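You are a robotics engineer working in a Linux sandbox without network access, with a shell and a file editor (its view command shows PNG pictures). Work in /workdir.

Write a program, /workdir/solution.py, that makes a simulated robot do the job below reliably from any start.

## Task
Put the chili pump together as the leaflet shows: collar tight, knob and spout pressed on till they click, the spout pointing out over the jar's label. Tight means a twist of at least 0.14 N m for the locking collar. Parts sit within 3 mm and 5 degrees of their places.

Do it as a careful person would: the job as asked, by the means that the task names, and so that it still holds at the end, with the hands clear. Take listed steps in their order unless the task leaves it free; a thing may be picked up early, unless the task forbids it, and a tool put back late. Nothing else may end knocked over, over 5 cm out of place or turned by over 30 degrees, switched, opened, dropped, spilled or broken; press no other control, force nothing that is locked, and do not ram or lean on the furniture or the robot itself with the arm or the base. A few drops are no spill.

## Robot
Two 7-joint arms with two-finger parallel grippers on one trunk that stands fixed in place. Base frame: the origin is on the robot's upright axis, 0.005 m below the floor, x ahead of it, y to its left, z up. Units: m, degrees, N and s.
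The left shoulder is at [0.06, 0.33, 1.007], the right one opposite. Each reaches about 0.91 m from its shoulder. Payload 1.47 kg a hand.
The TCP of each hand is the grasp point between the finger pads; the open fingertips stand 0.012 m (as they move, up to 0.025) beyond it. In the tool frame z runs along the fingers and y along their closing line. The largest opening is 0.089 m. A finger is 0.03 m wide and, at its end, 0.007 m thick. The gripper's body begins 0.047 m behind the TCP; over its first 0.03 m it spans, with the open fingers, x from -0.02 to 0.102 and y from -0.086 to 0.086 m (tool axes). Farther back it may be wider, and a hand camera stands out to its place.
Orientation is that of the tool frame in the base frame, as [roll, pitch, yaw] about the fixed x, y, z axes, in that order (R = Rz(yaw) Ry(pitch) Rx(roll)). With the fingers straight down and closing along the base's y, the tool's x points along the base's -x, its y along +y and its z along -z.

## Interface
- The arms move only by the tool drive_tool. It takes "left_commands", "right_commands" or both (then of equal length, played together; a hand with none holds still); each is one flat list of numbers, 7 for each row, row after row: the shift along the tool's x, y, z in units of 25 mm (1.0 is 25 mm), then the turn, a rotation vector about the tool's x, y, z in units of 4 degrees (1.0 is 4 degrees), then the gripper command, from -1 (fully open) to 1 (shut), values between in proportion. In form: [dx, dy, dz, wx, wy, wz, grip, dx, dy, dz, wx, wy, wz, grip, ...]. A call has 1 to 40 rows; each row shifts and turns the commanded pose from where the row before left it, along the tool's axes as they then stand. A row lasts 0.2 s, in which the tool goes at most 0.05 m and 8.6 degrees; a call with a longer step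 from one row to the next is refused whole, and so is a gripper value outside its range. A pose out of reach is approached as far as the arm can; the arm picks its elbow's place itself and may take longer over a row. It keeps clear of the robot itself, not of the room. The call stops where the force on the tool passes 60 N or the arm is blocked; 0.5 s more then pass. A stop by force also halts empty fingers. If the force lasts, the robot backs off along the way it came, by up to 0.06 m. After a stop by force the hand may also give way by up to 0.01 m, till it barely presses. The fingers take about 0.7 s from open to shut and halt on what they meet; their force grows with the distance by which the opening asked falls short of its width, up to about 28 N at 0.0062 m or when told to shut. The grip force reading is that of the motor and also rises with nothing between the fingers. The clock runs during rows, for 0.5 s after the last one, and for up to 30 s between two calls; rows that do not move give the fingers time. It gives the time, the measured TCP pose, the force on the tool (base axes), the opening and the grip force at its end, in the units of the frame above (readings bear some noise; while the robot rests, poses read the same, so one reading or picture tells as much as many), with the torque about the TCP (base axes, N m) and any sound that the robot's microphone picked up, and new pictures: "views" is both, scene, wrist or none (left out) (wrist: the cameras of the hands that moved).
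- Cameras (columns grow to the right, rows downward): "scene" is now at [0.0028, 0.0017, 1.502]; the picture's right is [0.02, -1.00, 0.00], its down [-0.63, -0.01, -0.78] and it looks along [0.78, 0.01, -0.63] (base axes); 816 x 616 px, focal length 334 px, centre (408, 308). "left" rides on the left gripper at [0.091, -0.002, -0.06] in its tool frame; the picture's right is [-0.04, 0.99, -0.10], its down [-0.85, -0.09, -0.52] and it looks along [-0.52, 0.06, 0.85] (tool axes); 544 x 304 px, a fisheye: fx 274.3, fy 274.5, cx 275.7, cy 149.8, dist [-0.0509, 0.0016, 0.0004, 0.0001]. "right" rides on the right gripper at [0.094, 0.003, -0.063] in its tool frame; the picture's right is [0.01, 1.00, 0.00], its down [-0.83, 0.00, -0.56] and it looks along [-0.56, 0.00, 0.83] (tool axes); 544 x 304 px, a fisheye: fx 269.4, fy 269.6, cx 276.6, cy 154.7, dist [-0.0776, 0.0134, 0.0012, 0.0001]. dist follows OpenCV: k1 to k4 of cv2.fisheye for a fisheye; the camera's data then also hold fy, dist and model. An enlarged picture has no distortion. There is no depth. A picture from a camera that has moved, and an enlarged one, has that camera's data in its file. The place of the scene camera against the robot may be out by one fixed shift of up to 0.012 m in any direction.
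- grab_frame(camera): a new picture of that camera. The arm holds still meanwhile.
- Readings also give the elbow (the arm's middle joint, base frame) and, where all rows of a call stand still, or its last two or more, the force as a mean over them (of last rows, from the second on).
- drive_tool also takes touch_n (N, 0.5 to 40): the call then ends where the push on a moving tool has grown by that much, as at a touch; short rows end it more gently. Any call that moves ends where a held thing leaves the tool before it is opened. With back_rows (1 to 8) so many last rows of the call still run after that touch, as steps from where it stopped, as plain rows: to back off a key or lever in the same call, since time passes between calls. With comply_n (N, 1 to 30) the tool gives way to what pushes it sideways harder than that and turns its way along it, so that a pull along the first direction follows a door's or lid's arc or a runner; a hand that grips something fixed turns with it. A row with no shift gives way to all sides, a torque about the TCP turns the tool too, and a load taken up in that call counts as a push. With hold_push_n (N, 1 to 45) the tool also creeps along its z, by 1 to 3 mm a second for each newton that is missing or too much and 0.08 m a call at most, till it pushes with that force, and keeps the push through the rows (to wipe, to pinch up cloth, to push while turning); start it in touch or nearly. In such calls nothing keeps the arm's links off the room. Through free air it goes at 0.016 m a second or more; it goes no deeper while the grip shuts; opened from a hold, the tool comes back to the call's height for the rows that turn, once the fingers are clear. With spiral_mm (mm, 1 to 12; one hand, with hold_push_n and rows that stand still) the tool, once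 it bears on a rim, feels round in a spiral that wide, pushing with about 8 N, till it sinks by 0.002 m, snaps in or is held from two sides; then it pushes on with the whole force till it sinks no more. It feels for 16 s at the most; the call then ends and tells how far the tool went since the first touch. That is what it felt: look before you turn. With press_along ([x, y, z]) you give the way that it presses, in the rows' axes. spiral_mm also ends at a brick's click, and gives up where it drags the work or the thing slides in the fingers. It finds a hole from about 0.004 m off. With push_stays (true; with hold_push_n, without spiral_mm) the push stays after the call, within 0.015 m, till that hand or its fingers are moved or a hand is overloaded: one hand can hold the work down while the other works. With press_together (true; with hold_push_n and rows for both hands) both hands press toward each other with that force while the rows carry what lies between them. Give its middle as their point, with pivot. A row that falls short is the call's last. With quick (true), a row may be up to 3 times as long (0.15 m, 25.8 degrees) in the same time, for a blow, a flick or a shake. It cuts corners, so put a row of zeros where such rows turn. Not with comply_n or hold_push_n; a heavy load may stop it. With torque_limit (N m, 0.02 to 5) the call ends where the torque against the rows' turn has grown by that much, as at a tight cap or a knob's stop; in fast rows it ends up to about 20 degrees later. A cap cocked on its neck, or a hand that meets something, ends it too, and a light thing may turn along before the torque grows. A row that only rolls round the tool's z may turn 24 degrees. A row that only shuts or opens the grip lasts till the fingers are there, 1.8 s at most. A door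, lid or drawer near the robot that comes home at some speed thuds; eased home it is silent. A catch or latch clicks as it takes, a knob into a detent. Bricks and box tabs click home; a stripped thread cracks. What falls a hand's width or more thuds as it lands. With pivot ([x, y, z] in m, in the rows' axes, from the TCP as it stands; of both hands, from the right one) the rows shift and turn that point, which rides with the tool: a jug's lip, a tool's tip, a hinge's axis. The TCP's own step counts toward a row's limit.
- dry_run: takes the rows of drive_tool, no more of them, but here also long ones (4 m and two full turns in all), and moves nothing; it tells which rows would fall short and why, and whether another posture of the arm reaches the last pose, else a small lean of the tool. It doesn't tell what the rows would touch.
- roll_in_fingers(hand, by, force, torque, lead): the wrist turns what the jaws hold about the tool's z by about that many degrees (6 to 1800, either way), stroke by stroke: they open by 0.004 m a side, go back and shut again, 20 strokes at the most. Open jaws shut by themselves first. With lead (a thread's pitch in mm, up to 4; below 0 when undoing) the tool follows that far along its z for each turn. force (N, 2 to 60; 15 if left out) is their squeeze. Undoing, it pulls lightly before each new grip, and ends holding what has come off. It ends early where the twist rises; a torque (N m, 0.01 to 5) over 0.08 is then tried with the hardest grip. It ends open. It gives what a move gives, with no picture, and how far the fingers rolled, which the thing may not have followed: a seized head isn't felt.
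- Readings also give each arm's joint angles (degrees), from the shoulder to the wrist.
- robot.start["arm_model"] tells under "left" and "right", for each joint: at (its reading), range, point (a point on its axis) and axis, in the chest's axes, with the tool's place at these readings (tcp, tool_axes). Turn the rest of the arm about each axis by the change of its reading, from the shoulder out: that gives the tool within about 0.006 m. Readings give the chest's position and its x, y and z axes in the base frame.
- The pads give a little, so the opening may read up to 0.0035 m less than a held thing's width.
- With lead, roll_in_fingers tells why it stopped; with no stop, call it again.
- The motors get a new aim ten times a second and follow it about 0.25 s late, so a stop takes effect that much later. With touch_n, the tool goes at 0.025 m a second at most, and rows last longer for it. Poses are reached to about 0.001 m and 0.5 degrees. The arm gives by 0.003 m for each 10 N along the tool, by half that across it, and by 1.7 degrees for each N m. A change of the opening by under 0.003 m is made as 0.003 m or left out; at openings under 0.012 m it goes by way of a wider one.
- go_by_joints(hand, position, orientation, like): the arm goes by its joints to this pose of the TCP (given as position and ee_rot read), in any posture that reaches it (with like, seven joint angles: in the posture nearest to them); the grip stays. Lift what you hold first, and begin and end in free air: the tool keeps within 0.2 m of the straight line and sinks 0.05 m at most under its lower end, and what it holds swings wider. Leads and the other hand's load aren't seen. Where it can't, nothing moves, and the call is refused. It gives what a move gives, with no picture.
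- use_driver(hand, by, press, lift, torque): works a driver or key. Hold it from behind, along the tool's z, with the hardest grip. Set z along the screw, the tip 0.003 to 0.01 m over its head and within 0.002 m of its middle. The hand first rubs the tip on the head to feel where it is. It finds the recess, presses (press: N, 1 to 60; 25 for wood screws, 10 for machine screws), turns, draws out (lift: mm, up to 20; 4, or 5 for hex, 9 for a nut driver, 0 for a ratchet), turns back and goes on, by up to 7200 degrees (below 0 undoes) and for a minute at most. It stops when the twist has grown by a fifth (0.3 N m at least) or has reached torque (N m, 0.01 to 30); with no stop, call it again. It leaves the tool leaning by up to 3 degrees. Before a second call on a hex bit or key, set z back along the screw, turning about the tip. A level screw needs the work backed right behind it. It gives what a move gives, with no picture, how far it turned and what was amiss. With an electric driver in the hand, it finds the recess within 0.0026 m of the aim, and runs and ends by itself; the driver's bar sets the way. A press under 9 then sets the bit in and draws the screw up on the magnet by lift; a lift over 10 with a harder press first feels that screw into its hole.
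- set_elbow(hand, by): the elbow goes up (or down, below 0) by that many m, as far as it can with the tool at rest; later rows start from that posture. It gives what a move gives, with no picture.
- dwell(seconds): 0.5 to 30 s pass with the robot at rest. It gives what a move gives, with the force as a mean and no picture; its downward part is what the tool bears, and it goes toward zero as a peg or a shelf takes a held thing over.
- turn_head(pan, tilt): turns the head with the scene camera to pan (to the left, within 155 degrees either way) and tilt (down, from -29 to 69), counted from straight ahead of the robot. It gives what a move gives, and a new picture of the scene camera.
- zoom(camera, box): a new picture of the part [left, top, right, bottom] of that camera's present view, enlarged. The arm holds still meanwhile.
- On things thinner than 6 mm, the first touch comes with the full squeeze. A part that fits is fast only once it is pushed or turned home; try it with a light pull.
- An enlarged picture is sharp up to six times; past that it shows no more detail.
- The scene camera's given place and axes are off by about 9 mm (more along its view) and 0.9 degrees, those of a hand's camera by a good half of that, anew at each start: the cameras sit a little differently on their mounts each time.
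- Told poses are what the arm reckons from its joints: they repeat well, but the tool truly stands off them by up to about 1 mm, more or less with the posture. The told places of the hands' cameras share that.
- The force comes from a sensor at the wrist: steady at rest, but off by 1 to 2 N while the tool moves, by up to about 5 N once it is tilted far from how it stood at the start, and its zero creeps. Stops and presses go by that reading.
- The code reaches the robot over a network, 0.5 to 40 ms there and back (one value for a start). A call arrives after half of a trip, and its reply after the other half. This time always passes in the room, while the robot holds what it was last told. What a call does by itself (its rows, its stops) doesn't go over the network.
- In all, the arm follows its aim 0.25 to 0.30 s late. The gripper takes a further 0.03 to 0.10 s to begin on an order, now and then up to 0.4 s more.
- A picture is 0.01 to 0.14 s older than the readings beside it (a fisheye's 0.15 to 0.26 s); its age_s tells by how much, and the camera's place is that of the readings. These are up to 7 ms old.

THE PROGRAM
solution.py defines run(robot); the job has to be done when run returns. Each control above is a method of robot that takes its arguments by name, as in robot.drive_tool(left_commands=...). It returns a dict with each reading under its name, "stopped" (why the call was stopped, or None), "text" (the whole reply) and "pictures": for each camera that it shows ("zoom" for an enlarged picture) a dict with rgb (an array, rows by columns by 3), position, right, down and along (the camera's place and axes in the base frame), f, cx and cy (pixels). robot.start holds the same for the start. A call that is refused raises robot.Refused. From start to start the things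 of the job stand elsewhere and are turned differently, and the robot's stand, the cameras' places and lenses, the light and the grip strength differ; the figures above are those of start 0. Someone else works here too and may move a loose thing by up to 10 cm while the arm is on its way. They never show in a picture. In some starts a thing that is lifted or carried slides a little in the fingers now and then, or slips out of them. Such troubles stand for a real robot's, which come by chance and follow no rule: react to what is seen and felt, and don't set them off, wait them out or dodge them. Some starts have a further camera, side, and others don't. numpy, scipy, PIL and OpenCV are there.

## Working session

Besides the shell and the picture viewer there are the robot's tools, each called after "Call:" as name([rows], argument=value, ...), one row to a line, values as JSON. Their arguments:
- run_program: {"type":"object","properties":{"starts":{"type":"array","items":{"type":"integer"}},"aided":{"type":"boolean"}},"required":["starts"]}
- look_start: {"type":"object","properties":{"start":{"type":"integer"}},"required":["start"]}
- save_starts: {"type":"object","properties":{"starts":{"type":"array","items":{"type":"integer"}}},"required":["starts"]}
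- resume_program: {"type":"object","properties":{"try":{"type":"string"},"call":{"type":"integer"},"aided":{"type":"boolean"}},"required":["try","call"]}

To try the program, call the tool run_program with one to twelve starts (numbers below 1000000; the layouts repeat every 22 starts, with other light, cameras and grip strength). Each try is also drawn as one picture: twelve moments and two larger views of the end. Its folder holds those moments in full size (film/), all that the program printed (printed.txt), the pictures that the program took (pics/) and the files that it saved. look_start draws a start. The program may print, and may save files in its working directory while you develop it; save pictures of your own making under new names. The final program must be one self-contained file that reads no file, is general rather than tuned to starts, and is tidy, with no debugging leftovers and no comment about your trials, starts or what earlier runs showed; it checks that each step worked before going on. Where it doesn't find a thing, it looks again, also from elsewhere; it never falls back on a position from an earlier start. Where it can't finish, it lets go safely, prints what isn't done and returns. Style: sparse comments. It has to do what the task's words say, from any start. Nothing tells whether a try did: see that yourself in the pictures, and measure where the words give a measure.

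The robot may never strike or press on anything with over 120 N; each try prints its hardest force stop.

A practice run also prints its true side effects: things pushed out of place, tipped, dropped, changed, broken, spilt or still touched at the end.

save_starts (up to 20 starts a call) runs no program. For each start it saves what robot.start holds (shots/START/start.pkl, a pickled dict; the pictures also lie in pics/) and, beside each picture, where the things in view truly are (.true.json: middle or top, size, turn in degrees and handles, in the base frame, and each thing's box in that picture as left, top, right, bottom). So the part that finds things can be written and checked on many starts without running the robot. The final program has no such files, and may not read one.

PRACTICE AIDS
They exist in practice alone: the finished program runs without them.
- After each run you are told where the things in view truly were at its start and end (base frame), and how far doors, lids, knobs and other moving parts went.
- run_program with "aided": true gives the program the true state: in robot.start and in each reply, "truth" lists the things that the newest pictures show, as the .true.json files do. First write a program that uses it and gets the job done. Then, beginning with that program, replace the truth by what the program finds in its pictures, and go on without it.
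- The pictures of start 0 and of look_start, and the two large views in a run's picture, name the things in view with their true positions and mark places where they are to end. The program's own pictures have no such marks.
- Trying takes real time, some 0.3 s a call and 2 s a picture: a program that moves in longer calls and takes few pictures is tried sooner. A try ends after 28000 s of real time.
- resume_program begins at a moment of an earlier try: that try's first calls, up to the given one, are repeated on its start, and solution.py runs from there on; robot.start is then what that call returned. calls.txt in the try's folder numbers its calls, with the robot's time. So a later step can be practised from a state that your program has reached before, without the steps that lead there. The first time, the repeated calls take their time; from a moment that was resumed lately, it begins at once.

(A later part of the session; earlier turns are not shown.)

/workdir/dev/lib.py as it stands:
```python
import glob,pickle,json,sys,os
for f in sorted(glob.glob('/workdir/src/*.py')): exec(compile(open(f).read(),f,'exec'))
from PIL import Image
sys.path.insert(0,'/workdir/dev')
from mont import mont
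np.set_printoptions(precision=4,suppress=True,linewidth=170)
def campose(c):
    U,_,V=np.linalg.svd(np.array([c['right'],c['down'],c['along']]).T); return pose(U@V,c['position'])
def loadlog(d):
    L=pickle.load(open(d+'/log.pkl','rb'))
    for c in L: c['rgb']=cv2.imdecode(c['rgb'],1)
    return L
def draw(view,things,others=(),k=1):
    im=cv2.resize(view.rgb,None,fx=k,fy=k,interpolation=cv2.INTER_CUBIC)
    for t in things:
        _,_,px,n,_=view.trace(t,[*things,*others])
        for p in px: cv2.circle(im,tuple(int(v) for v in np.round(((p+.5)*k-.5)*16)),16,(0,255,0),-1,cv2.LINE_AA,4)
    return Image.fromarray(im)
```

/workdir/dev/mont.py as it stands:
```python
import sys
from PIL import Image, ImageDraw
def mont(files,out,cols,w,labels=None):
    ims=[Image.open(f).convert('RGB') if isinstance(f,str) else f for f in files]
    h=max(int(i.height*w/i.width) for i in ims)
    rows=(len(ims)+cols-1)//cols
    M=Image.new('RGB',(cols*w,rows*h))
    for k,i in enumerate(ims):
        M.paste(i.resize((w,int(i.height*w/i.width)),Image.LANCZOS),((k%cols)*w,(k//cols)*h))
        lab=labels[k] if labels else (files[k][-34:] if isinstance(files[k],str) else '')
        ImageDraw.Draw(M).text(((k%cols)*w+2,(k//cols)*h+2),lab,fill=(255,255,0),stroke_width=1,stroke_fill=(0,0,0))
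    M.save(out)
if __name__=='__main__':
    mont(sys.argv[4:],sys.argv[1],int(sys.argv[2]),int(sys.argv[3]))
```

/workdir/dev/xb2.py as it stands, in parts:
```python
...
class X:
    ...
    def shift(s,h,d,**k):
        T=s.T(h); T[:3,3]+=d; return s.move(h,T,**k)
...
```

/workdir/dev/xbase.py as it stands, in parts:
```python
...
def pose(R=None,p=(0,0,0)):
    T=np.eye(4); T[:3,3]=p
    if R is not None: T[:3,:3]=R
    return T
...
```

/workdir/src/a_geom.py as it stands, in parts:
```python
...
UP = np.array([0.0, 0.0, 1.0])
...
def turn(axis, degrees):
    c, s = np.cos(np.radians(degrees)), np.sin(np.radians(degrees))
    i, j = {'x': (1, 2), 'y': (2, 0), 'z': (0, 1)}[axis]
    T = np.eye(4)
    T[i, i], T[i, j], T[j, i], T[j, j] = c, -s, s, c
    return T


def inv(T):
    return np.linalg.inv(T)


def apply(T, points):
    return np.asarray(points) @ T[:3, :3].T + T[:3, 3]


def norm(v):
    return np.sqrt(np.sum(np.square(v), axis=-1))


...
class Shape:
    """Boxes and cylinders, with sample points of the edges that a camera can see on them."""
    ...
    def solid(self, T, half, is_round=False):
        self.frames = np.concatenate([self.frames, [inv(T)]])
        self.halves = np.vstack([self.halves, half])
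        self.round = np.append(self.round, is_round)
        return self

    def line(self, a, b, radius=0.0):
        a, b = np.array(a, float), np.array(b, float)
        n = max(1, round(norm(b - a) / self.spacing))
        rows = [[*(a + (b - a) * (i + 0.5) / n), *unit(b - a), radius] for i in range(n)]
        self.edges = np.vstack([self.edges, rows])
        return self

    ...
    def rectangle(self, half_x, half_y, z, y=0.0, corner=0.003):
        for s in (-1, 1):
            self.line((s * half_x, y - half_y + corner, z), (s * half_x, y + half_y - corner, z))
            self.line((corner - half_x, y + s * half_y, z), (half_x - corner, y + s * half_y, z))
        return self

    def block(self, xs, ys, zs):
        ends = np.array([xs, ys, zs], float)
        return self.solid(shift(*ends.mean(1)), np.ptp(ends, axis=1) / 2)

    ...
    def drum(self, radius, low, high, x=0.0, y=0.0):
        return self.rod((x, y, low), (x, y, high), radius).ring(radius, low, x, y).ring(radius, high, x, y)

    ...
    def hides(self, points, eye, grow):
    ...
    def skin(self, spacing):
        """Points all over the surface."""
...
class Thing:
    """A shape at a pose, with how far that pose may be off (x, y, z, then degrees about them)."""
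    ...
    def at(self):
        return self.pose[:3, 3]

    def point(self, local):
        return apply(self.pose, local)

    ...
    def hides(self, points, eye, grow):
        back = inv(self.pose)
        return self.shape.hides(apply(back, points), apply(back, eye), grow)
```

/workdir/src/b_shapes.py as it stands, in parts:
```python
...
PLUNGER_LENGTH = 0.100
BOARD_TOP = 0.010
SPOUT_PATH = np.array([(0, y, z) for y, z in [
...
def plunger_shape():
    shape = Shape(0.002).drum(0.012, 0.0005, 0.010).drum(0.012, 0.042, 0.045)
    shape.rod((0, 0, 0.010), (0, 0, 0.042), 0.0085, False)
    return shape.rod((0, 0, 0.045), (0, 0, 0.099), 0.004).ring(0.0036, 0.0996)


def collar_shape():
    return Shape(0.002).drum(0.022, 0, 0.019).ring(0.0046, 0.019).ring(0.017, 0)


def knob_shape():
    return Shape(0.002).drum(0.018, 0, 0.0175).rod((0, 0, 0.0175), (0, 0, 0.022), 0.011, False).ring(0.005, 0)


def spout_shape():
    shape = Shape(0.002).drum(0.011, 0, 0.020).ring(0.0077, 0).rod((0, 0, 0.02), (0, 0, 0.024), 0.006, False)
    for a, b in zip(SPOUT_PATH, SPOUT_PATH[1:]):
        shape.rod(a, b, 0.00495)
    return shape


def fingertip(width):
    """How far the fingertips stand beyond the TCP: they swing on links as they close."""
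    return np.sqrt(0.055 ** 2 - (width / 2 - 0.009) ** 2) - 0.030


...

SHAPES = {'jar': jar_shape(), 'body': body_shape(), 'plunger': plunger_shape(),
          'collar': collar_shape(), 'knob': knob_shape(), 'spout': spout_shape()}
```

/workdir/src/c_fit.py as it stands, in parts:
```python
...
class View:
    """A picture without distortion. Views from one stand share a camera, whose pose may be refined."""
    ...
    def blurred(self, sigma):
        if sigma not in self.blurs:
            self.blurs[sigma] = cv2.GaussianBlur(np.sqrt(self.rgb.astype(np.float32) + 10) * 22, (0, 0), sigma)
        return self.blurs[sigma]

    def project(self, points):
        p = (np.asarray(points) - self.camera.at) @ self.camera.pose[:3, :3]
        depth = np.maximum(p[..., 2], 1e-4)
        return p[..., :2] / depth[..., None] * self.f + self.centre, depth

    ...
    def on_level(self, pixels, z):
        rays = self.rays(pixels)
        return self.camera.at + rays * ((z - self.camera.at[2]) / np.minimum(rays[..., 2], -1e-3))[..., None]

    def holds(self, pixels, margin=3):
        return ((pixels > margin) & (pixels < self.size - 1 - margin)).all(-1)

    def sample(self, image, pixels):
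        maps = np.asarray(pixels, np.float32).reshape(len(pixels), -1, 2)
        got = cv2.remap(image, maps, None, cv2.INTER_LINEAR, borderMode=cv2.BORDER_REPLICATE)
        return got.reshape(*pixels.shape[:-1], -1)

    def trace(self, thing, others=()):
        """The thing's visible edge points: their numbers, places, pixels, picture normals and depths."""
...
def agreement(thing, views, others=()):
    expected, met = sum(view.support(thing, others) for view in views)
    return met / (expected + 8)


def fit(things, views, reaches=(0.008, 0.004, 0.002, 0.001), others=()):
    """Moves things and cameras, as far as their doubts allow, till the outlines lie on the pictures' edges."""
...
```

View /workdir/view/a.png

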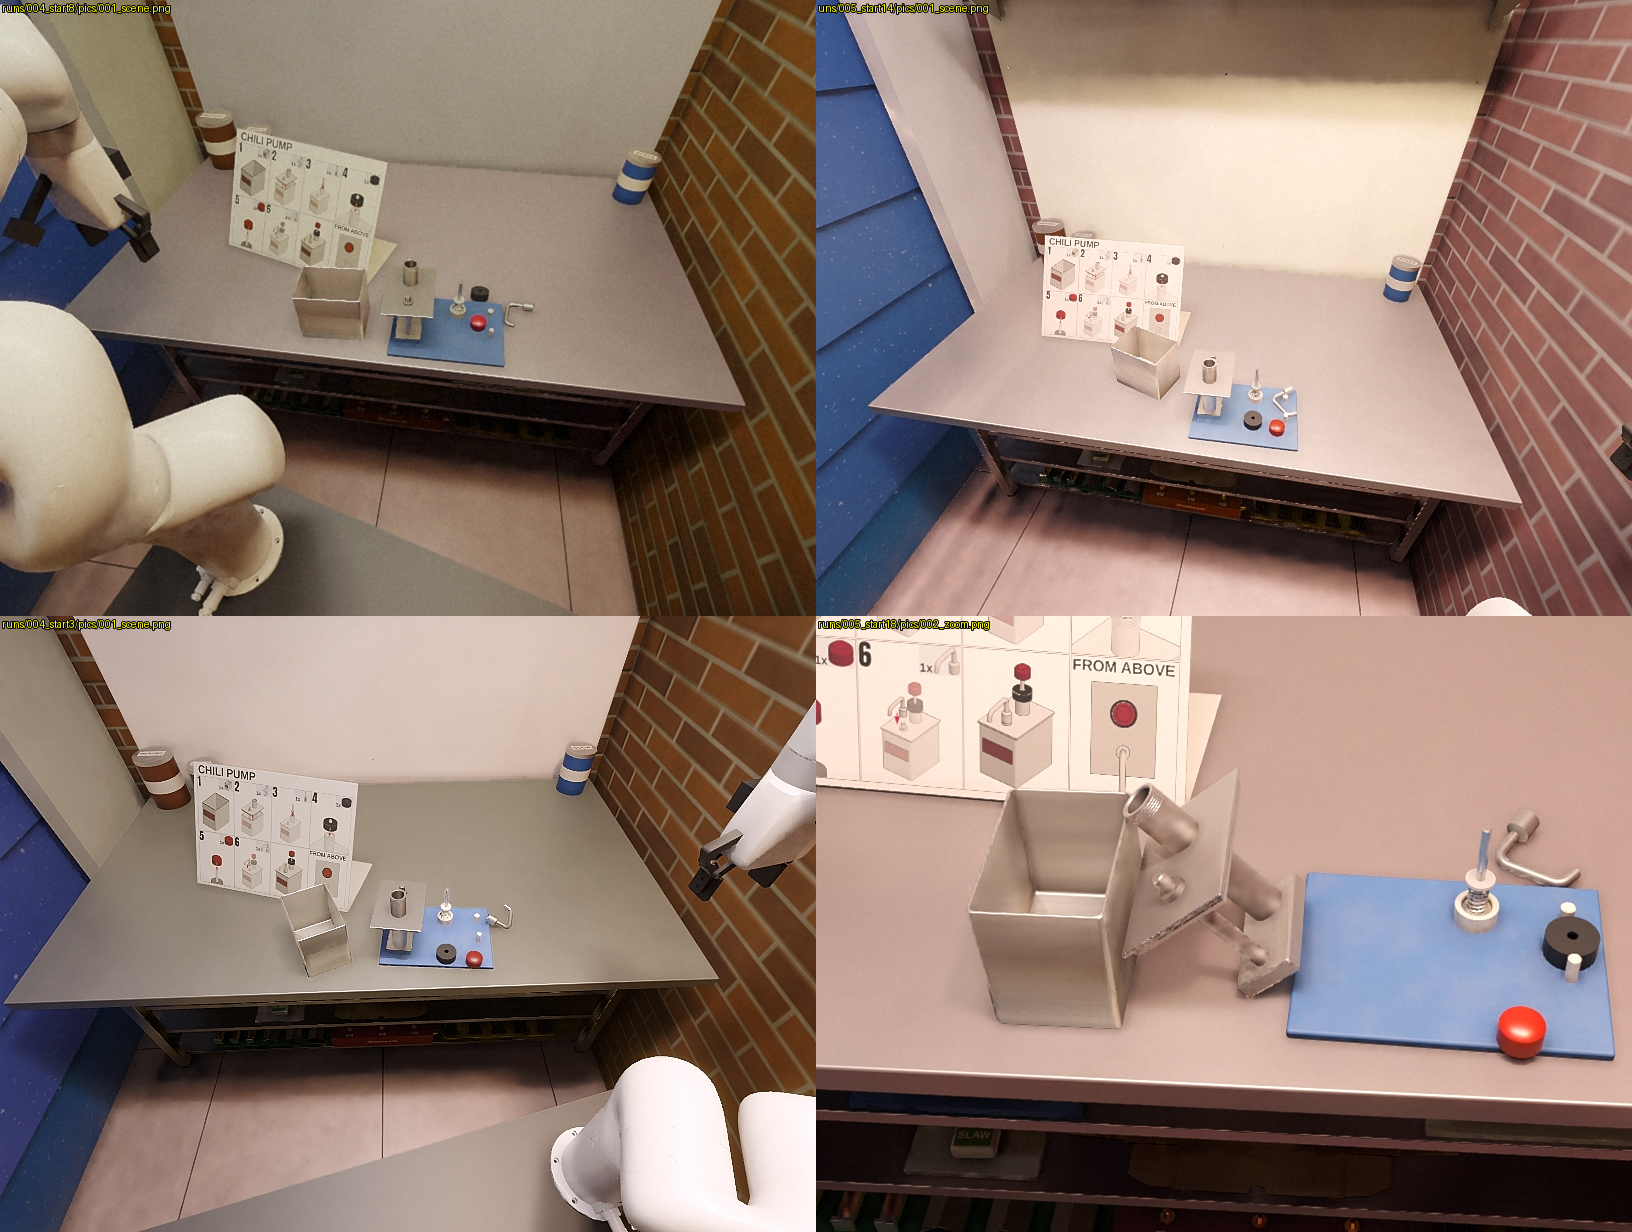

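```bash
cd /workdir && cat >> dev/lib.py <<'E'
def rundir(s): return glob.glob(f'/workdir/runs/00[345]_start{s}')[0]
def picview(f,doubt=(0,)*6):
    c=json.load(open(f.replace('.png','.json'))); c['rgb']=np.array(Image.open(f).convert('RGB'))
    return View(c,Thing('cam',None,campose(c),doubt))
def truth(s): return {t['name'].split()[-1]:t for t in json.load(open(rundir(s)+'/truth.json'))}
def grid(ims,cols,f='/workdir/view/a.png',w=None):
    ims=[im if isinstance(im,Image.Image) else Image.fromarray(im) for im in ims]
    if w: ims=[im.resize((w,int(im.size[1]*w/im.size[0])),Image.LANCZOS) for im in ims]
    a,b=max(i.size[0] for i in ims),max(i.size[1] for i in ims)
    W=Image.new('RGB',(a*cols,b*((len(ims)+cols-1)//cols)))
    for i,im in enumerate(ims): W.paste(im,(a*(i%cols),b*(i//cols)))
    W.save(f)
E
python - <<'E'
import sys; sys.path.insert(0,'dev')
from lib import *
d=pickle.load(open('shots/0/start.pkl','rb'))
print(d['arm_model']['right'])
print([k for k in d if k not in('pictures','arm_model')])
print(json.load(open(rundir(3)+'/pics/001_scene.json')))
for s in range(22):
    T=truth(s)
    d=pickle.load(open(f'shots/{s}/start.pkl','rb'))
    print(s,'L',np.round(d['left_position'],2),'R',np.round(d['right_position'],2),d['head pan, tilt'],' '.join(f"{n[:2]} {T[n]['centre'][0]:.2f},{T[n]['centre'][1]:.2f},{T[n]['yaw']:.0f}" for n in ('jar','body','board','leaflet') if n in T))
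print(T['leaflet'])
E
```

```text
{'at': [-47.21, -35.61, 3.31, 127.57, 1.85, 87.89, 135.37], 'range': [[-175.0, 175.0], [-116.0, 118.0], [-175.0, 175.0], [-3.0, 181.0], [-175.0, 175.0], [-95.0, 178.0], [-175.0, 175.0]], 'point': [[0.06, -0.33, 0.0], [0.06, -0.33, 0.0], [-0.0559, -0.2048, 0.2382], [-0.0247, -0.234, 0.2687], [0.2228, -0.4743, 0.3342], [0.2228, -0.4743, 0.3342], [0.277, -0.5279, 0.2373]], 'axis': [[0.0, 0.0, 1.0], [0.7339, 0.6793, 0.0], [-0.3955, 0.4273, 0.813], [0.7007, 0.7126, -0.0336], [0.7118, -0.7015, -0.0349], [0.7019, 0.7122, -0.0013], [0.0005, -0.0023, -1.0]], 'slides': [False, False, False, False, False, False, False], 'tcp': [0.2771, -0.5282, 0.0875], 'tool_axes': [[-1.0, -0.0009, -0.0005], [-0.0009, 1.0, -0.0023], [0.0005, -0.0023, -1.0]]}
['stopped', 'text', 'time_s', 'left_position', 'left_ee_rot', 'left_force', 'left_torque', 'left_gripper_width', 'left_finger_force', 'left_joint angles', 'left_elbow', 'right_position', 'right_ee_rot', 'right_force', 'right_torque', 'right_gripper_width', 'right_finger_force', 'right_joint angles', 'right_elbow', 'chest position', 'chest axes', 'head pan, tilt']
{'position': [-0.0107, -0.0255, 1.4856], 'right': [-0.2694, -0.963, 0.0], 'down': [-0.7215, 0.2018, -0.6624], 'along': [0.6379, -0.1785, -0.7492], 'f': 417.4, 'cx': 408.0, 'cy': 308.0, 'age_s': 0.021}Traceback (most recent call last):
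  File "<stdin>", line 8, in <module>
  File "/workdir/dev/lib.py", line 23, in truth
    def truth(s): return {t['name'].split()[-1]:t for t in json.load(open(rundir(s)+'/truth.json'))}
                                                                     ~~~~^^^^^^^^^^^^^^^^^^^^^^^^^
FileNotFoundError: [Errno 2] No such file or directory: '/workdir/runs/003_start0/truth.json'
```

```bash
cd /workdir && python - <<'E'
s=open('dev/lib.py').read()
s=s.replace("def truth(s): return {t['name'].split()[-1]:t for t in json.load(open(rundir(s)+'/truth.json'))}","""def truth(s):
    T={t['name'].split()[-1]:t for f in glob.glob(f'/workdir/shots/{s}/pics/*.true.json') for t in json.load(open(f))['things']}
    if s: T.update({t['name'].split()[-1]:t for t in json.load(open(rundir(s)+'/truth.json'))})
    return T""")
open('dev/lib.py','w').write(s)
import sys; sys.path.insert(0,'dev')
from lib import *
for s in range(22):
    T=truth(s)
    d=pickle.load(open(f'shots/{s}/start.pkl','rb'))
    print(s,'L',np.round(d['left_position'],2),'R',np.round(d['right_position'],2),d['head pan, tilt'],round(d['pictures']['scene']['f']),' '.join(f"{n[:3]} {T[n]['centre'][0]:.2f},{T[n]['centre'][1]:.2f},{T[n]['yaw']:.0f}" for n in ('jar','body','board','leaflet') if n in T))
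print(T.get('leaflet'))
E
```

```text
0 L [0.42 0.2  1.05] R [ 0.28 -0.53  1.09] [0.9, 39.1] 334 jar 0.64,0.18,117 bod 0.65,-0.02,-94
1 L [0.35 0.18 1.11] R [ 0.37 -0.58  1.07] [-1.2, 38.2] 348 jar 0.67,0.22,154 bod 0.69,-0.01,93
2 L [0.41 0.22 1.04] R [ 0.38 -0.58  1.06] [-6.9, 55.5] 382 jar 0.69,0.16,-40 bod 0.66,0.01,94
3 L [0.39 0.07 1.09] R [ 0.36 -0.3   1.1 ] [-15.6, 48.5] 417 jar 0.62,0.02,100 bod 0.59,-0.16,68 boa 0.58,-0.24,-108
4 L [0.36 0.16 1.12] R [ 0.42 -0.19  1.07] [2.8, 49.0] 399 jar 0.71,0.15,136 bod 0.69,-0.05,-155 boa 0.70,-0.15,-94
5 L [0.39 0.24 1.06] R [ 0.43 -0.18  1.07] [10.9, 42.2] 316 jar 0.64,0.25,-9 bod 0.69,0.04,-127 boa 0.66,-0.07,-120
6 L [0.42 0.2  1.03] R [ 0.46 -0.2   1.08] [-4.0, 35.5] 309 jar 0.66,0.20,-153 bod 0.65,-0.01,105 boa 0.65,-0.05,-91
7 L [0.44 0.15 1.04] R [ 0.41 -0.22  1.08] [-4.4, 47.2] 398 jar 0.64,0.12,-135 bod 0.62,-0.07,103 boa 0.64,-0.13,-81
8 L [0.41 0.39 1.05] R [ 0.52 -0.03  1.03] [21.4, 46.6] 422 jar 0.53,0.41,-163 bod 0.57,0.25,-74 boa 0.60,0.17,-76
9 L [0.44 0.14 1.05] R [ 0.36 -0.15  1.11] [-2.7, 44.4] 316 jar 0.73,0.16,-60 bod 0.70,-0.05,84
10 L [0.4  0.22 1.03] R [ 0.36 -0.6   1.06] [11.5, 55.0] 347 jar 0.69,0.16,66 bod 0.71,-0.02,-27
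11 L [0.39 0.05 1.07] R [ 0.39 -0.25  1.06] [-6.6, 49.9] 306 jar 0.62,0.01,-54 bod 0.57,-0.17,75 boa 0.56,-0.25,-101
12 L [0.4  0.23 1.1 ] R [ 0.42 -0.19  1.04] [14.1, 48.2] 350 jar 0.65,0.18,-117 bod 0.62,-0.02,81 boa 0.63,-0.10,-91
13 L [0.44 0.13 1.03] R [ 0.38 -0.26  1.1 ] [-6.0, 47.5] 357 jar 0.61,0.05,127 bod 0.60,-0.10,-87 boa 0.61,-0.18,-86
14 L [0.41 0.21 1.07] R [ 0.29 -0.52  1.08] [-0.2, 35.2] 389 jar 0.75,0.19,151 bod 0.66,0.02,83
15 L [0.39 0.05 1.06] R [ 0.45 -0.28  1.08] [-12.0, 45.5] 343 jar 0.67,0.04,82 bod 0.71,-0.18,10 boa 0.70,-0.25,-106
16 L [0.42 0.19 1.09] R [ 0.41 -0.21  1.06] [-4.8, 46.8] 304 jar 0.66,0.13,70 bod 0.66,-0.09,108 boa 0.71,-0.16,-71
17 L [0.5  0.44 1.06] R [ 0.46 -0.02  1.1 ] [14.6, 47.0] 319 jar 0.66,0.33,90 bod 0.61,0.15,148 boa 0.62,0.09,-81 lea 0.81,0.58,-74
18 L [0.36 0.16 1.11] R [ 0.36 -0.59  1.02] [0.3, 44.7] 354 jar 0.68,0.20,87 bod 0.69,0.08,-93
19 L [0.37 0.13 1.11] R [ 0.27 -0.54  1.03] [4.6, 47.6] 341 jar 0.72,0.15,26 bod 0.62,-0.07,177
20 L [0.38 0.1  1.11] R [ 0.43 -0.31  1.04] [-5.5, 45.2] 404 jar 0.64,0.06,57 bod 0.71,-0.12,81 boa 0.69,-0.20,-102
21 L [0.35 0.19 1.11] R [ 0.36 -0.15  1.11] [1.4, 46.1] 365 jar 0.64,0.21,158 bod 0.63,0.04,-133
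None
```

```bash
cd /workdir && python - <<'E'
import sys; sys.path.insert(0,'dev')
from lib import *
from scipy.optimize import least_squares
for s,px in ((3,[(193,146),(358,167),(348,296),(197,267),(373,248)]),(8,[(237,128),(387,161),(368,284),(229,244),(397,244)])):
    v=picview(rundir(s)+'/pics/001_scene.png'); z=truth(s)['jar']['foot_top_z'][0]
    def f(p):
        T=shift(p[0],p[1],z)@turn('z',p[2]); w,h,b,d=p[3:]
        return (v.project(apply(T,[(-w,b,h),(w,b,h),(w,0,0),(-w,0,0),(w,d,0)]))[0]-px).ravel()
    r=least_squares(f,[.8,.1,-100,.21,.26,.1,.19]); print(r.x,r.fun)
# ortho maps in room
ims=[]
for s in (8,17,3,15,16,14):
    v=picview(rundir(s)+'/pics/001_scene.png'); z=truth(s)['jar']['foot_top_z'][0]
    X,Y=np.meshgrid(np.arange(1.5,0,-.004),np.arange(1.1,-1.1,-.004),indexing='ij')
    im=v.sample(v.rgb,v.project(np.stack([X,Y,X*0+z],-1))[0]).copy()
    im[::25,::5]=0; im[::5,::25]=0; im[:,275]=(0,255,0); im[250]=(0,255,0)
    ims.append(im)
grid(ims,3)
E
```

```text
[   0.8025    0.1064 -120.0163    0.2078    0.2588    0.1506    0.1886] [-0.3633 -0.965   0.8633  0.9993  0.1841  0.2319  0.4939  0.2616 -1.3731 -0.6584]
[  0.6863   0.6341 -91.6194   0.2174   0.2668   0.1492   0.1837] [-0.8037  0.6852  1.197  -0.4647 -0.8063  0.7339  0.8969 -0.5759 -0.5878 -0.4173]
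```

View /workdir/view/a.png

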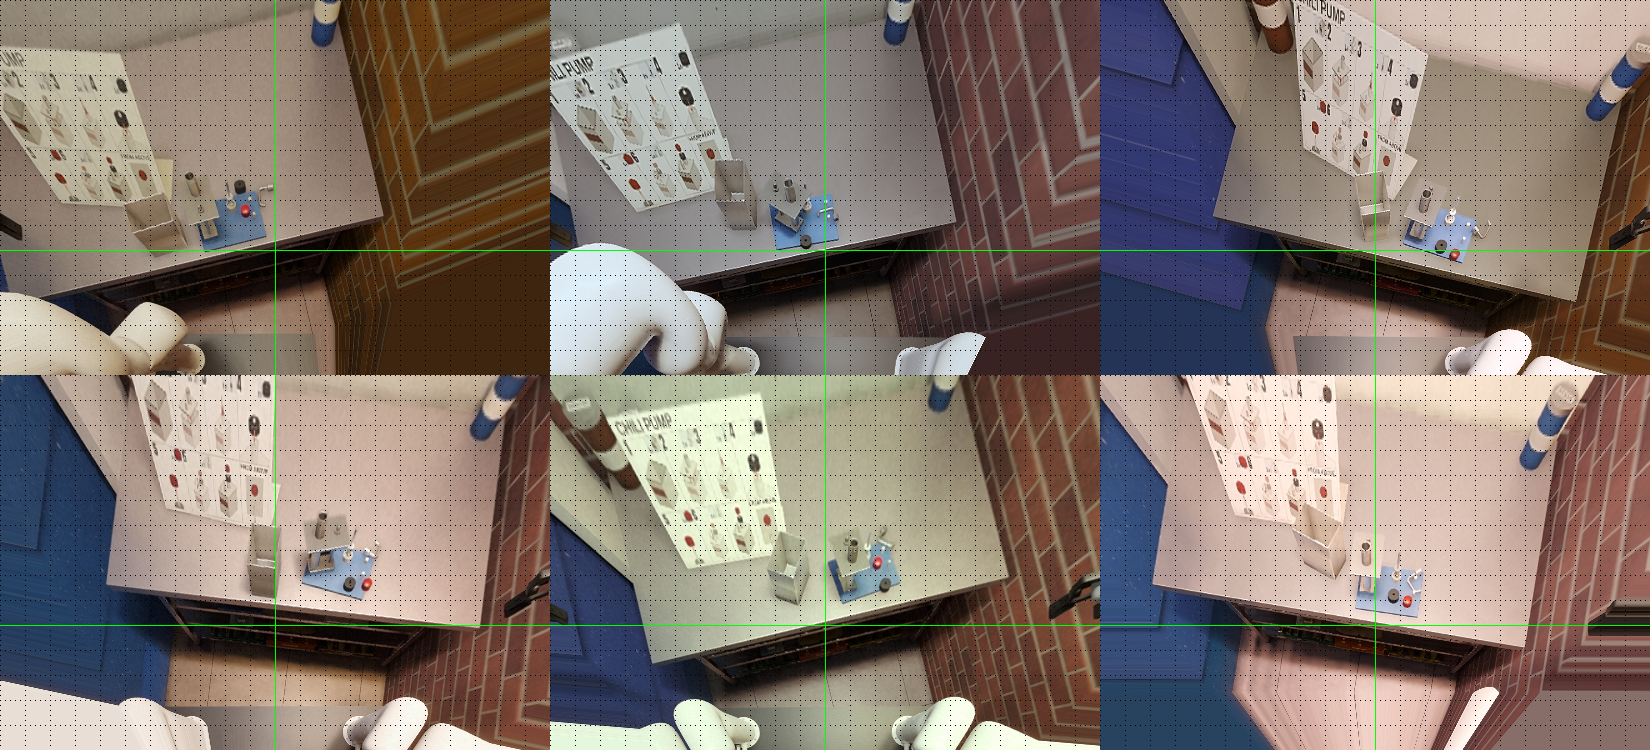

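```bash
cd /workdir
python - <<'E'
import sys; sys.path.insert(0,'dev')
from lib import *
L=loadlog('runs/007_start21')
print([(i,c['cam'],c['tag']) for i,c in enumerate(L)])
ims=[]
B=Shape(.003).block((-.125,.125),(-.09,.09),(0,.01)).rectangle(.1245,.0895,.0097,corner=.006).rectangle(.125,.09,0.0005,corner=.006)
for s in (3,11,12):
    v=picview(rundir(s)+'/pics/002_zoom.png'); t=truth(s)['board']
    b=Thing('board',B,shift(*t['centre'][:2],t['foot_top_z'][0])@turn('z',t['yaw']),(.02,.02,.02,1,1,5))
    fit([b],[v],(.03,.015,.008,.004,.002,.001)); print(b.at,t['centre'],t['foot_top_z'],agreement(b,[v]))
    Y,X=np.meshgrid(np.arange(.12,-.12,-.0005),np.arange(-.14,.14,.0005),indexing='ij')
    im=v.sample(v.rgb,v.project(b.point(np.stack([X,Y,X*0+.01],-1)))[0]).copy()
    im[::20,::4]=0; im[::4,::20]=0; im[:,280]=(0,255,0); im[240]=(0,255,0)
    ims.append(im)
grid(ims,3)
E
```

```text
[(0, 'scene', 'spout'), (1, 'scene', 'knob'), (2, 'scene', 'collar'), (3, 'scene', 'plunger'), (4, 'scene', 'body'), (5, 'scene', 'jar'), (6, 'right', 'spout'), (7, 'right', 'spout'), (8, 'right', 'spout'), (9, 'right', 'spout'), (10, 'right', 'knob'), (11, 'right', 'knob'), (12, 'right', 'collar'), (13, 'right', 'collar'), (14, 'right', 'plunger'), (15, 'right', 'plunger'), (16, 'right', 'body'), (17, 'right', 'barrel'), (18, 'right', 'body'), (19, 'right', 'barrel'), (20, 'right', 'body'), (21, 'right', 'barrel'), (22, 'left', 'body'), (23, 'left', 'barrel'), (24, 'left', 'body'), (25, 'left', 'barrel'), (26, 'left', 'jar'), (27, 'left', 'jar'), (28, 'scene', 'gripper'), (29, 'scene', 'gripper'), (30, 'scene', 'gripper'), (31, 'scene', 'gripper'), (32, 'scene', 'gripper'), (33, 'scene', 'gripper')]
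[ 0.5722 -0.2563  0.7348] [0.581, -0.245, 0.758] [0.74, 0.775] 0.525059334036349
[ 0.5658 -0.243   0.7404] [0.561, -0.249, 0.752] [0.734, 0.769] 0.5099560827666276
[ 0.6211 -0.093   0.7504] [0.627, -0.102, 0.763] [0.746, 0.78] 0.5729602878376588
```

View /workdir/view/a.png

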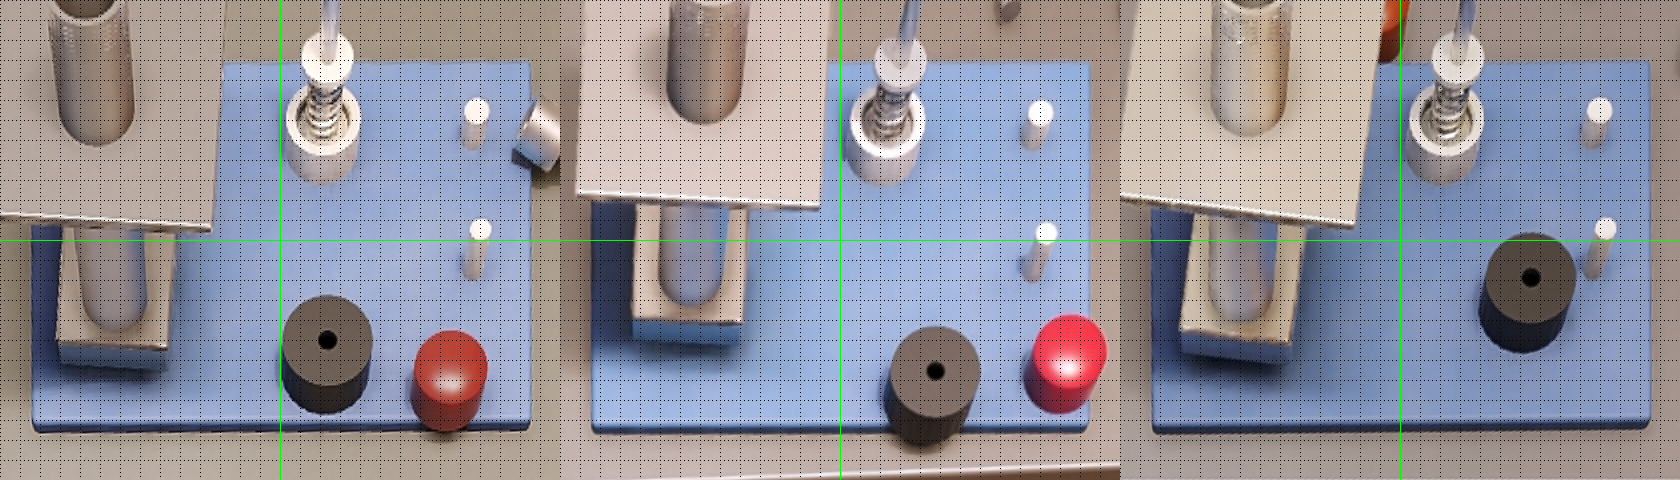

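```bash
cd /workdir && python - <<'E'
s=open('src/b_shapes.py').read()
s=s.replace('''def fingertip(width):''','''def board_shape():
    shape = Shape(0.006).block((-0.1245, 0.1245), (-0.0895, 0.0895), (0, BOARD_TOP - 0.0003))
    shape.rectangle(0.1245, 0.0895, BOARD_TOP - 0.0003, corner=0.006).rectangle(0.125, 0.09, 0.0005, corner=0.006)
    shape.spacing = 0.003
    for radius, top, x, y in ((0.0175, 0.028, 0.020, 0.045), (0.0058, 0.026, 0.095, 0.050), (0.005, 0.034, 0.095, -0.015)):
        shape.drum(radius, BOARD_TOP, top, x, y)
    return shape


def leaflet_shape():
    shape = Shape(0.008).block((-0.21, 0.21), (0.002, 0.19), (0, 0.002))
    sheet = shift(z=0.002) @ turn('x', 60)
    shape.solid(sheet @ shift(0, 0.151, -0.002), (0.21, 0.151, 0.002))
    for x, top in ((-0.21, 0.302), (-0.105, 0.27), (0, 0.27), (0.105, 0.27), (0.21, 0.302)):
        shape.line(*apply(sheet, [(x, 0, 0), (x, top, 0)]))
    for y in (0, 0.302):
        shape.line(*apply(sheet, [(-0.21, y, 0), (0.21, y, 0)]))
    return shape.line((0.21, 0, 0.002), (0.21, 0.19, 0.002)).line((-0.21, 0.19, 0.002), (0.21, 0.19, 0.002))


def fingertip(width):''')
s=s.replace("""'plunger': plunger_shape(),
          'collar': collar_shape(), 'knob': knob_shape(), 'spout': spout_shape()}""","""'plunger': plunger_shape(), 'collar': collar_shape(),
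          'knob': knob_shape(), 'spout': spout_shape(), 'board': board_shape(), 'leaflet': leaflet_shape()}
SKINS = {name: shape.skin(0.007 if name in ('plunger', 'collar', 'knob', 'spout') else 0.016)
         for name, shape in SHAPES.items()}
MIDDLES = {name: (skin.min(0) + skin.max(0)) / 2 for name, skin in SKINS.items()}
RADII = {name: norm(skin - MIDDLES[name]).max() for name, skin in SKINS.items()}""")
open('src/b_shapes.py','w').write(s)
E
cat > src/d_search.py <<'E'


# ---------------------------------------------------------------- searching pictures

def edge_maps(view, spread):
    """For eight directions, stacked: how near each pixel is to an edge of that direction."""
    image = view.blurred(max(0.8, round(spread / 4, 1)))
    dx, dy = cv2.Sobel(image, -1, 1, 0), cv2.Sobel(image, -1, 0, 1)
    xx, yy, xy = (dx * dx).sum(-1), (dy * dy).sum(-1), (dx * dy).sum(-1)
    size, direction = np.sqrt(xx + yy), 0.5 * np.arctan2(2 * xy, xx - yy)
    floor = max(2.5 * np.percentile(size, 35), 8)
    thin = cv2.Canny(dx.astype(np.int16), dy.astype(np.int16), 0.5 * floor, floor, L2gradient=True) > 0
    strength = thin * size ** 2 / (size ** 2 + floor ** 2)
    maps = []
    for k in range(8):
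        near = (strength * (np.abs(np.cos(direction - k * np.pi / 8)) > 0.945)).astype(np.float32)
        for i in range(int(np.ceil(spread))):
            near = np.maximum(near, cv2.dilate(near, None) * np.float32(1 - 0.6 / spread))
        maps.append(near)
    return np.vstack([np.pad((maps[k] - 0.4 * maps[k - 4])[1:-1, 1:-1], 1) for k in range(8)])


def match(view, maps, thing, moves):
    """How well the thing's outline meets edges after each of these shifts."""
    _, points, _, normals, _ = view.trace(thing)
    if len(points) < 12:
        return np.zeros(len(moves))
    some = slice(None, None, 1 + len(points) // 110)
    layer = np.round(np.arctan2(normals[some, 1], normals[some, 0]) / np.pi * 8) % 8 * view.size[1]
    axes = view.camera.pose[:3, :3] * [view.f, view.f, 1]
    x, y, z = (np.add.outer(a, b, dtype=np.float32)
               for a, b in zip((moves @ axes).T, ((points[some] - view.camera.at) @ axes).T))
    rows = np.clip(y / z + np.float32(view.centre[1]), 0, int(view.size[1]) - 1) + layer.astype(np.float32)
    return cv2.remap(maps, x / z + np.float32(view.centre[0]), rows, cv2.INTER_NEAREST).mean(1)


def resting(name, T):
    """The turned part with its middle over the origin and its lowest point at height zero."""
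    return shift(*-apply(T, MIDDLES[name])[:2], -apply(T, SKINS[name])[:, 2].min()) @ T


def search_step(name):
    return 0.002 + 0.035 * RADII[name]


def search(view, name, tilts, spots, count):
    """The likeliest poses of a thing that rests at one of the spots, tilted in one of these ways."""
    if not len(spots):
        return []
    step = search_step(name)
    maps = edge_maps(view, np.clip(1.1 * step * view.f / np.median(view.project(spots)[1]), 2, 14))
    patch = 0.2 * np.median(norm(spots - view.camera.at))
    groups = np.unique(np.floor(spots[:, :2] / patch), axis=0, return_inverse=True)[1].ravel()
    found = []
    for tilt in tilts:
        is_round = name in ROUND and abs(tilt[2, 2]) > 0.99
        turns = 1 if is_round else 2 * round(0.55 * np.pi * RADII[name] / step)
        for yaw in np.linspace(0, 360, turns, endpoint=False)[:turns // 2 if name == 'jar' else None]:
            stance = resting(name, turn('z', yaw) @ tilt)
            for group in range(groups.max() + 1):
                near = spots[groups == group]
                scores = match(view, maps, Thing(name, SHAPES[name], shift(*near.mean(0)) @ stance), near - near.mean(0))
                for _ in range(4 if is_round else 1):
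                    best = scores.argmax()
                    found.append((scores[best], shift(*near[best]) @ stance))
                    scores = scores * (norm(near - near[best]) > 0.012)
    kept = []
    for score, T in sorted(found, key=lambda item: -item[0])[:40 * count]:
        if len(kept) < count and score > 0.1 and all(gap(name, T, other) > 3 * step for other in kept):
            kept.append(T)
    return kept


def gap(name, A, B):
    """How far the ends of a thing lie apart in two poses."""
    size = RADII[name] * 0.8
    ends = MIDDLES[name] + size * np.array([(0, 0, 1), (0, 0, -1)] + ([] if name in ROUND else [(0, 1, 0), (0, -1, 0)]))
    return norm(apply(A, ends) - apply(B, ends)).max()


def colours(view, white):
    """Masks of the blue, the red and the dark pixels."""
    r, g, b = (cv2.blur(view.rgb, (3, 3)) / white + 0.05).transpose(2, 0, 1)
    blue, red = b > 1.4 * r, r > 1.7 * g
    return {'blue': blue, 'red': red, 'dark': (np.maximum(r, b) < 0.75) & ~red}


def share(view, mask, points):
    pixels = view.project(points)[0]
    return view.sample(mask.astype(np.float32), pixels).sum() / max(view.holds(pixels).sum(), 1)
E
sed -i "s/^BOARD_TOP = 0.010/BOARD_TOP = 0.010\nROUND = ('plunger', 'collar', 'knob')/" src/b_shapes.py
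cat > dev/t1.py <<'E'
from lib import *
import time
def boards(view,white):
    count,labels,stats,_=cv2.connectedComponentsWithStats(cv2.morphologyEx(colours(view,white)['blue'].astype(np.uint8),cv2.MORPH_OPEN,np.ones((3,3))))
    for k in 1+np.argsort(-stats[1:,4])[:6]:
        px=np.argwhere(labels==k)[:,::-1]
        flat=view.on_level(px,view.camera.at[2]-1)-view.camera.at
        (x,y),(a,b),yaw=cv2.minAreaRect(flat[:,:2].astype(np.float32))
        scale=0.25/max(a,b,1e-6)
        if 0.55<min(a,b)/max(a,b,1e-6)<0.9 and scale*norm([x,y,1])<1.4:
            for flip in (0,180):
                yield Thing('board',SHAPES['board'],shift(*view.camera.at+scale*np.array([x,y,-1])-BOARD_TOP*UP)@turn('z',yaw+90*(b>a)+flip),(.03,.03,.03,.5,.5,8))
ims=[]
for s in map(int,sys.argv[1:]):
    T=truth(s); wide=picview(rundir(s)+'/pics/001_scene.png'); v=picview(rundir(s)+'/pics/002_zoom.png')
    h,w=wide.rgb.shape[:2]; white=np.median(wide.rgb[h//4:h//2,w//3:2*w//3].reshape(-1,3),0)
    c=list(boards(wide,white))
    for b in c: fit([b],[v],(.015,.008,.004,.002,.001))
    board=max(c,key=lambda b:agreement(b,[v])); known=[board]; z=board.at[2]
    white=np.median(v.rgb.reshape(-1,3),0)
    out=f"{s} board {[round(agreement(b,[v]),2) for b in c]} dz {1000*(z-T['jar']['foot_top_z'][0]):.0f}"
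    for name in ('leaflet','jar','body','plunger','collar','knob','spout'):
        t0=time.time()
        vv=wide if name=='leaflet' else v; st=search_step(name); R=.9 if name=='leaflet' else .5
        X,Y=np.meshgrid(*[np.arange(-R,R,st)]*2); P=board.at+np.c_[X.ravel(),Y.ravel(),0*X.ravel()]
        P[:,2]+=BOARD_TOP*(np.abs(apply(inv(board.pose),P)[:,:2])<[.125,.09]).all(1)
        mid=P+UP*(MIDDLES[name][2] if name!='spout' else .011)
        ok=vv.holds(vv.project(mid)[0])&(P[:,0]>.45); P,mid=P[ok],mid[ok]
        for o in known[1:]:
            ok=~o.hides(mid,vv.camera.at,0); P,mid=P[ok],mid[ok]
        tilts=[turn('y',96),turn('y',-96)] if name=='spout' else [np.eye(4)]
        H=search(vv,name,tilts,P,10); t1=time.time(); res=[]
        for k,Tp in enumerate(H):
            t=Thing(name,SHAPES[name],Tp,(.01,.01,.003,*[{'spout':12,'collar':8,'knob':5}.get(name,1)]*2,0 if name in ROUND else 10))
            fit([t],[vv],(st*1.5,st,st/2,.001),known)
            a=agreement(t,[vv],known)
            if name in('collar','knob'): a*=min(1,share(vv,colours(vv,white)['red' if name=='knob' else 'dark'],t.point((SKINS[name]+MIDDLES[name])/2))/.5)
            res.append((a,k,t))
        res.sort(key=lambda r:-r[0]); a,k,t=res[0]
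        nxt=next((r[0] for r in res if gap(name,r[2].pose,t.pose)>.015),0)
        err=norm(t.point(MIDDLES[name])-T[name]['centre'])*1000 if name in T else -1
        out+=f" | {name[:3]} {a:.2f}/{nxt:.2f} #{k} e{err:.0f} {time.time()-t0:.1f}s"; known.append(t)
    print(out); ims.append(draw(v,known))
grid(ims,3,w=620)
E
cd dev && python t1.py 0 1 2 3 4 5 6 7 8 9 10 11
```

```text
0 board [np.float64(0.0), np.float64(0.0)] dz 6 | lea 0.69/0.64 #1 e-1 2.5s | jar 0.49/0.46 #3 e488 1.0s | bod 0.39/0.35 #0 e338 2.6s | plu 0.62/0.42 #0 e256 0.6s | col 0.20/0.08 #9 e585 0.8s | kno 0.00/0.00 #0 e556 0.8s | spo 0.66/0.66 #2 e528 1.6s
1 board [np.float64(0.45), np.float64(0.81)] dz -3 | lea 0.67/0.65 #4 e-1 4.8s | jar 0.93/0.80 #0 e25 2.5s | bod 0.86/0.49 #4 e24 4.2s | plu 0.77/0.56 #0 e23 0.5s | col 0.42/0.32 #7 e28 1.1s | kno 0.73/0.01 #0 e22 1.7s | spo 0.81/0.54 #0 e24 5.6s
2 board [np.float64(0.41), np.float64(0.66)] dz 14 | lea 0.76/0.70 #1 e-1 2.7s | jar 0.92/0.58 #0 e12 1.6s | bod 0.80/0.45 #8 e15 2.7s | plu 0.79/0.32 #9 e13 0.5s | col 0.91/0.44 #0 e17 1.4s | kno 0.88/0.00 #0 e15 1.1s | spo 0.58/0.49 #0 e18 5.8s
3 board [np.float64(0.36), np.float64(0.68)] dz -4 | lea 0.75/0.64 #0 e-1 2.9s | jar 0.87/0.59 #0 e16 2.1s | bod 0.88/0.41 #0 e16 3.3s | plu 0.75/0.37 #0 e16 0.5s | col 0.90/0.47 #0 e15 0.9s | kno 0.88/0.00 #0 e16 1.0s | spo 0.66/0.61 #0 e21 4.5s
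4 board [np.float64(0.33), np.float64(0.61)] dz -5 | lea 0.74/0.72 #2 e-1 2.6s | jar 0.90/0.50 #0 e14 2.0s | bod 0.85/0.35 #1 e10 2.9s | plu 0.80/0.45 #0 e13 0.7s | col 0.91/0.37 #0 e11 1.2s | kno 0.87/0.00 #0 e12 1.1s | spo 0.78/0.72 #7 e588 6.3s
5 board [np.float64(0.39), np.float64(0.69)] dz -4 | lea 0.81/0.72 #0 e-1 3.6s | jar 0.91/0.90 #1 e11 2.6s | bod 0.88/0.45 #0 e10 3.2s | plu 0.79/0.49 #0 e11 0.4s | col 0.90/0.48 #0 e9 0.7s | kno 0.85/0.00 #0 e8 1.0s | spo 0.67/0.50 #1 e8 5.6s
6 board [np.float64(0.38), np.float64(0.62)] dz -3 | lea 0.72/0.64 #7 e-1 2.8s | jar 0.94/0.49 #8 e16 1.7s | bod 0.88/0.45 #0 e19 3.1s | plu 0.74/0.55 #0 e18 0.4s | col 0.89/0.44 #1 e18 1.6s | kno 0.90/0.01 #0 e18 2.1s | spo 0.72/0.66 #4 e20 7.5s
7 board [np.float64(0.48), np.float64(0.66)] dz 6 | lea 0.83/0.71 #1 e-1 3.7s | jar 0.88/0.47 #1 e25 1.8s | bod 0.82/0.48 #0 e24 2.9s | plu 0.68/0.47 #0 e22 0.5s | col 0.58/0.18 #8 e16 0.9s | kno 0.89/0.00 #0 e22 1.3s | spo 0.67/0.45 #0 e25 5.8s
8 board [np.float64(0.39), np.float64(0.74)] dz 14 | lea 0.71/0.69 #0 e-1 2.8s | jar 0.89/0.49 #1 e18 2.3s | bod 0.84/0.54 #0 e19 3.1s | plu 0.81/0.42 #0 e18 0.5s | col 0.86/0.36 #0 e18 0.9s | kno 0.87/0.38 #0 e18 0.9s | spo 0.77/0.48 #0 e21 4.0s
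9 board [np.float64(0.43), np.float64(0.72)] dz 21 | lea 0.73/0.71 #0 e-1 2.8s | jar 0.86/0.54 #0 e37 1.8s | bod 0.76/0.45 #1 e36 3.0s | plu 0.71/0.45 #1 e41 0.6s | col 0.91/0.53 #0 e40 1.5s | kno 0.87/0.44 #0 e40 1.5s | spo 0.84/0.82 #8 e625 7.7s
10 board [np.float64(0.36), np.float64(0.73)] dz 12 | lea 0.82/0.69 #7 e-1 4.1s | jar 0.91/0.50 #9 e9 2.1s | bod 0.87/0.50 #1 e11 5.4s | plu 0.79/0.52 #0 e10 0.8s | col 0.83/0.36 #0 e12 0.8s | kno 0.88/0.41 #0 e11 1.0s | spo 0.77/0.65 #0 e17 5.0s
11 board [np.float64(0.38), np.float64(0.65)] dz 8 | lea 0.81/0.66 #5 e-1 2.7s | jar 0.91/0.52 #0 e9 1.6s | bod 0.84/0.50 #1 e10 3.0s | plu 0.75/0.47 #0 e11 0.4s | col 0.44/0.23 #8 e387 0.7s | kno 0.85/0.00 #0 e9 1.1s | spo 0.75/0.54 #0 e11 6.2s
```

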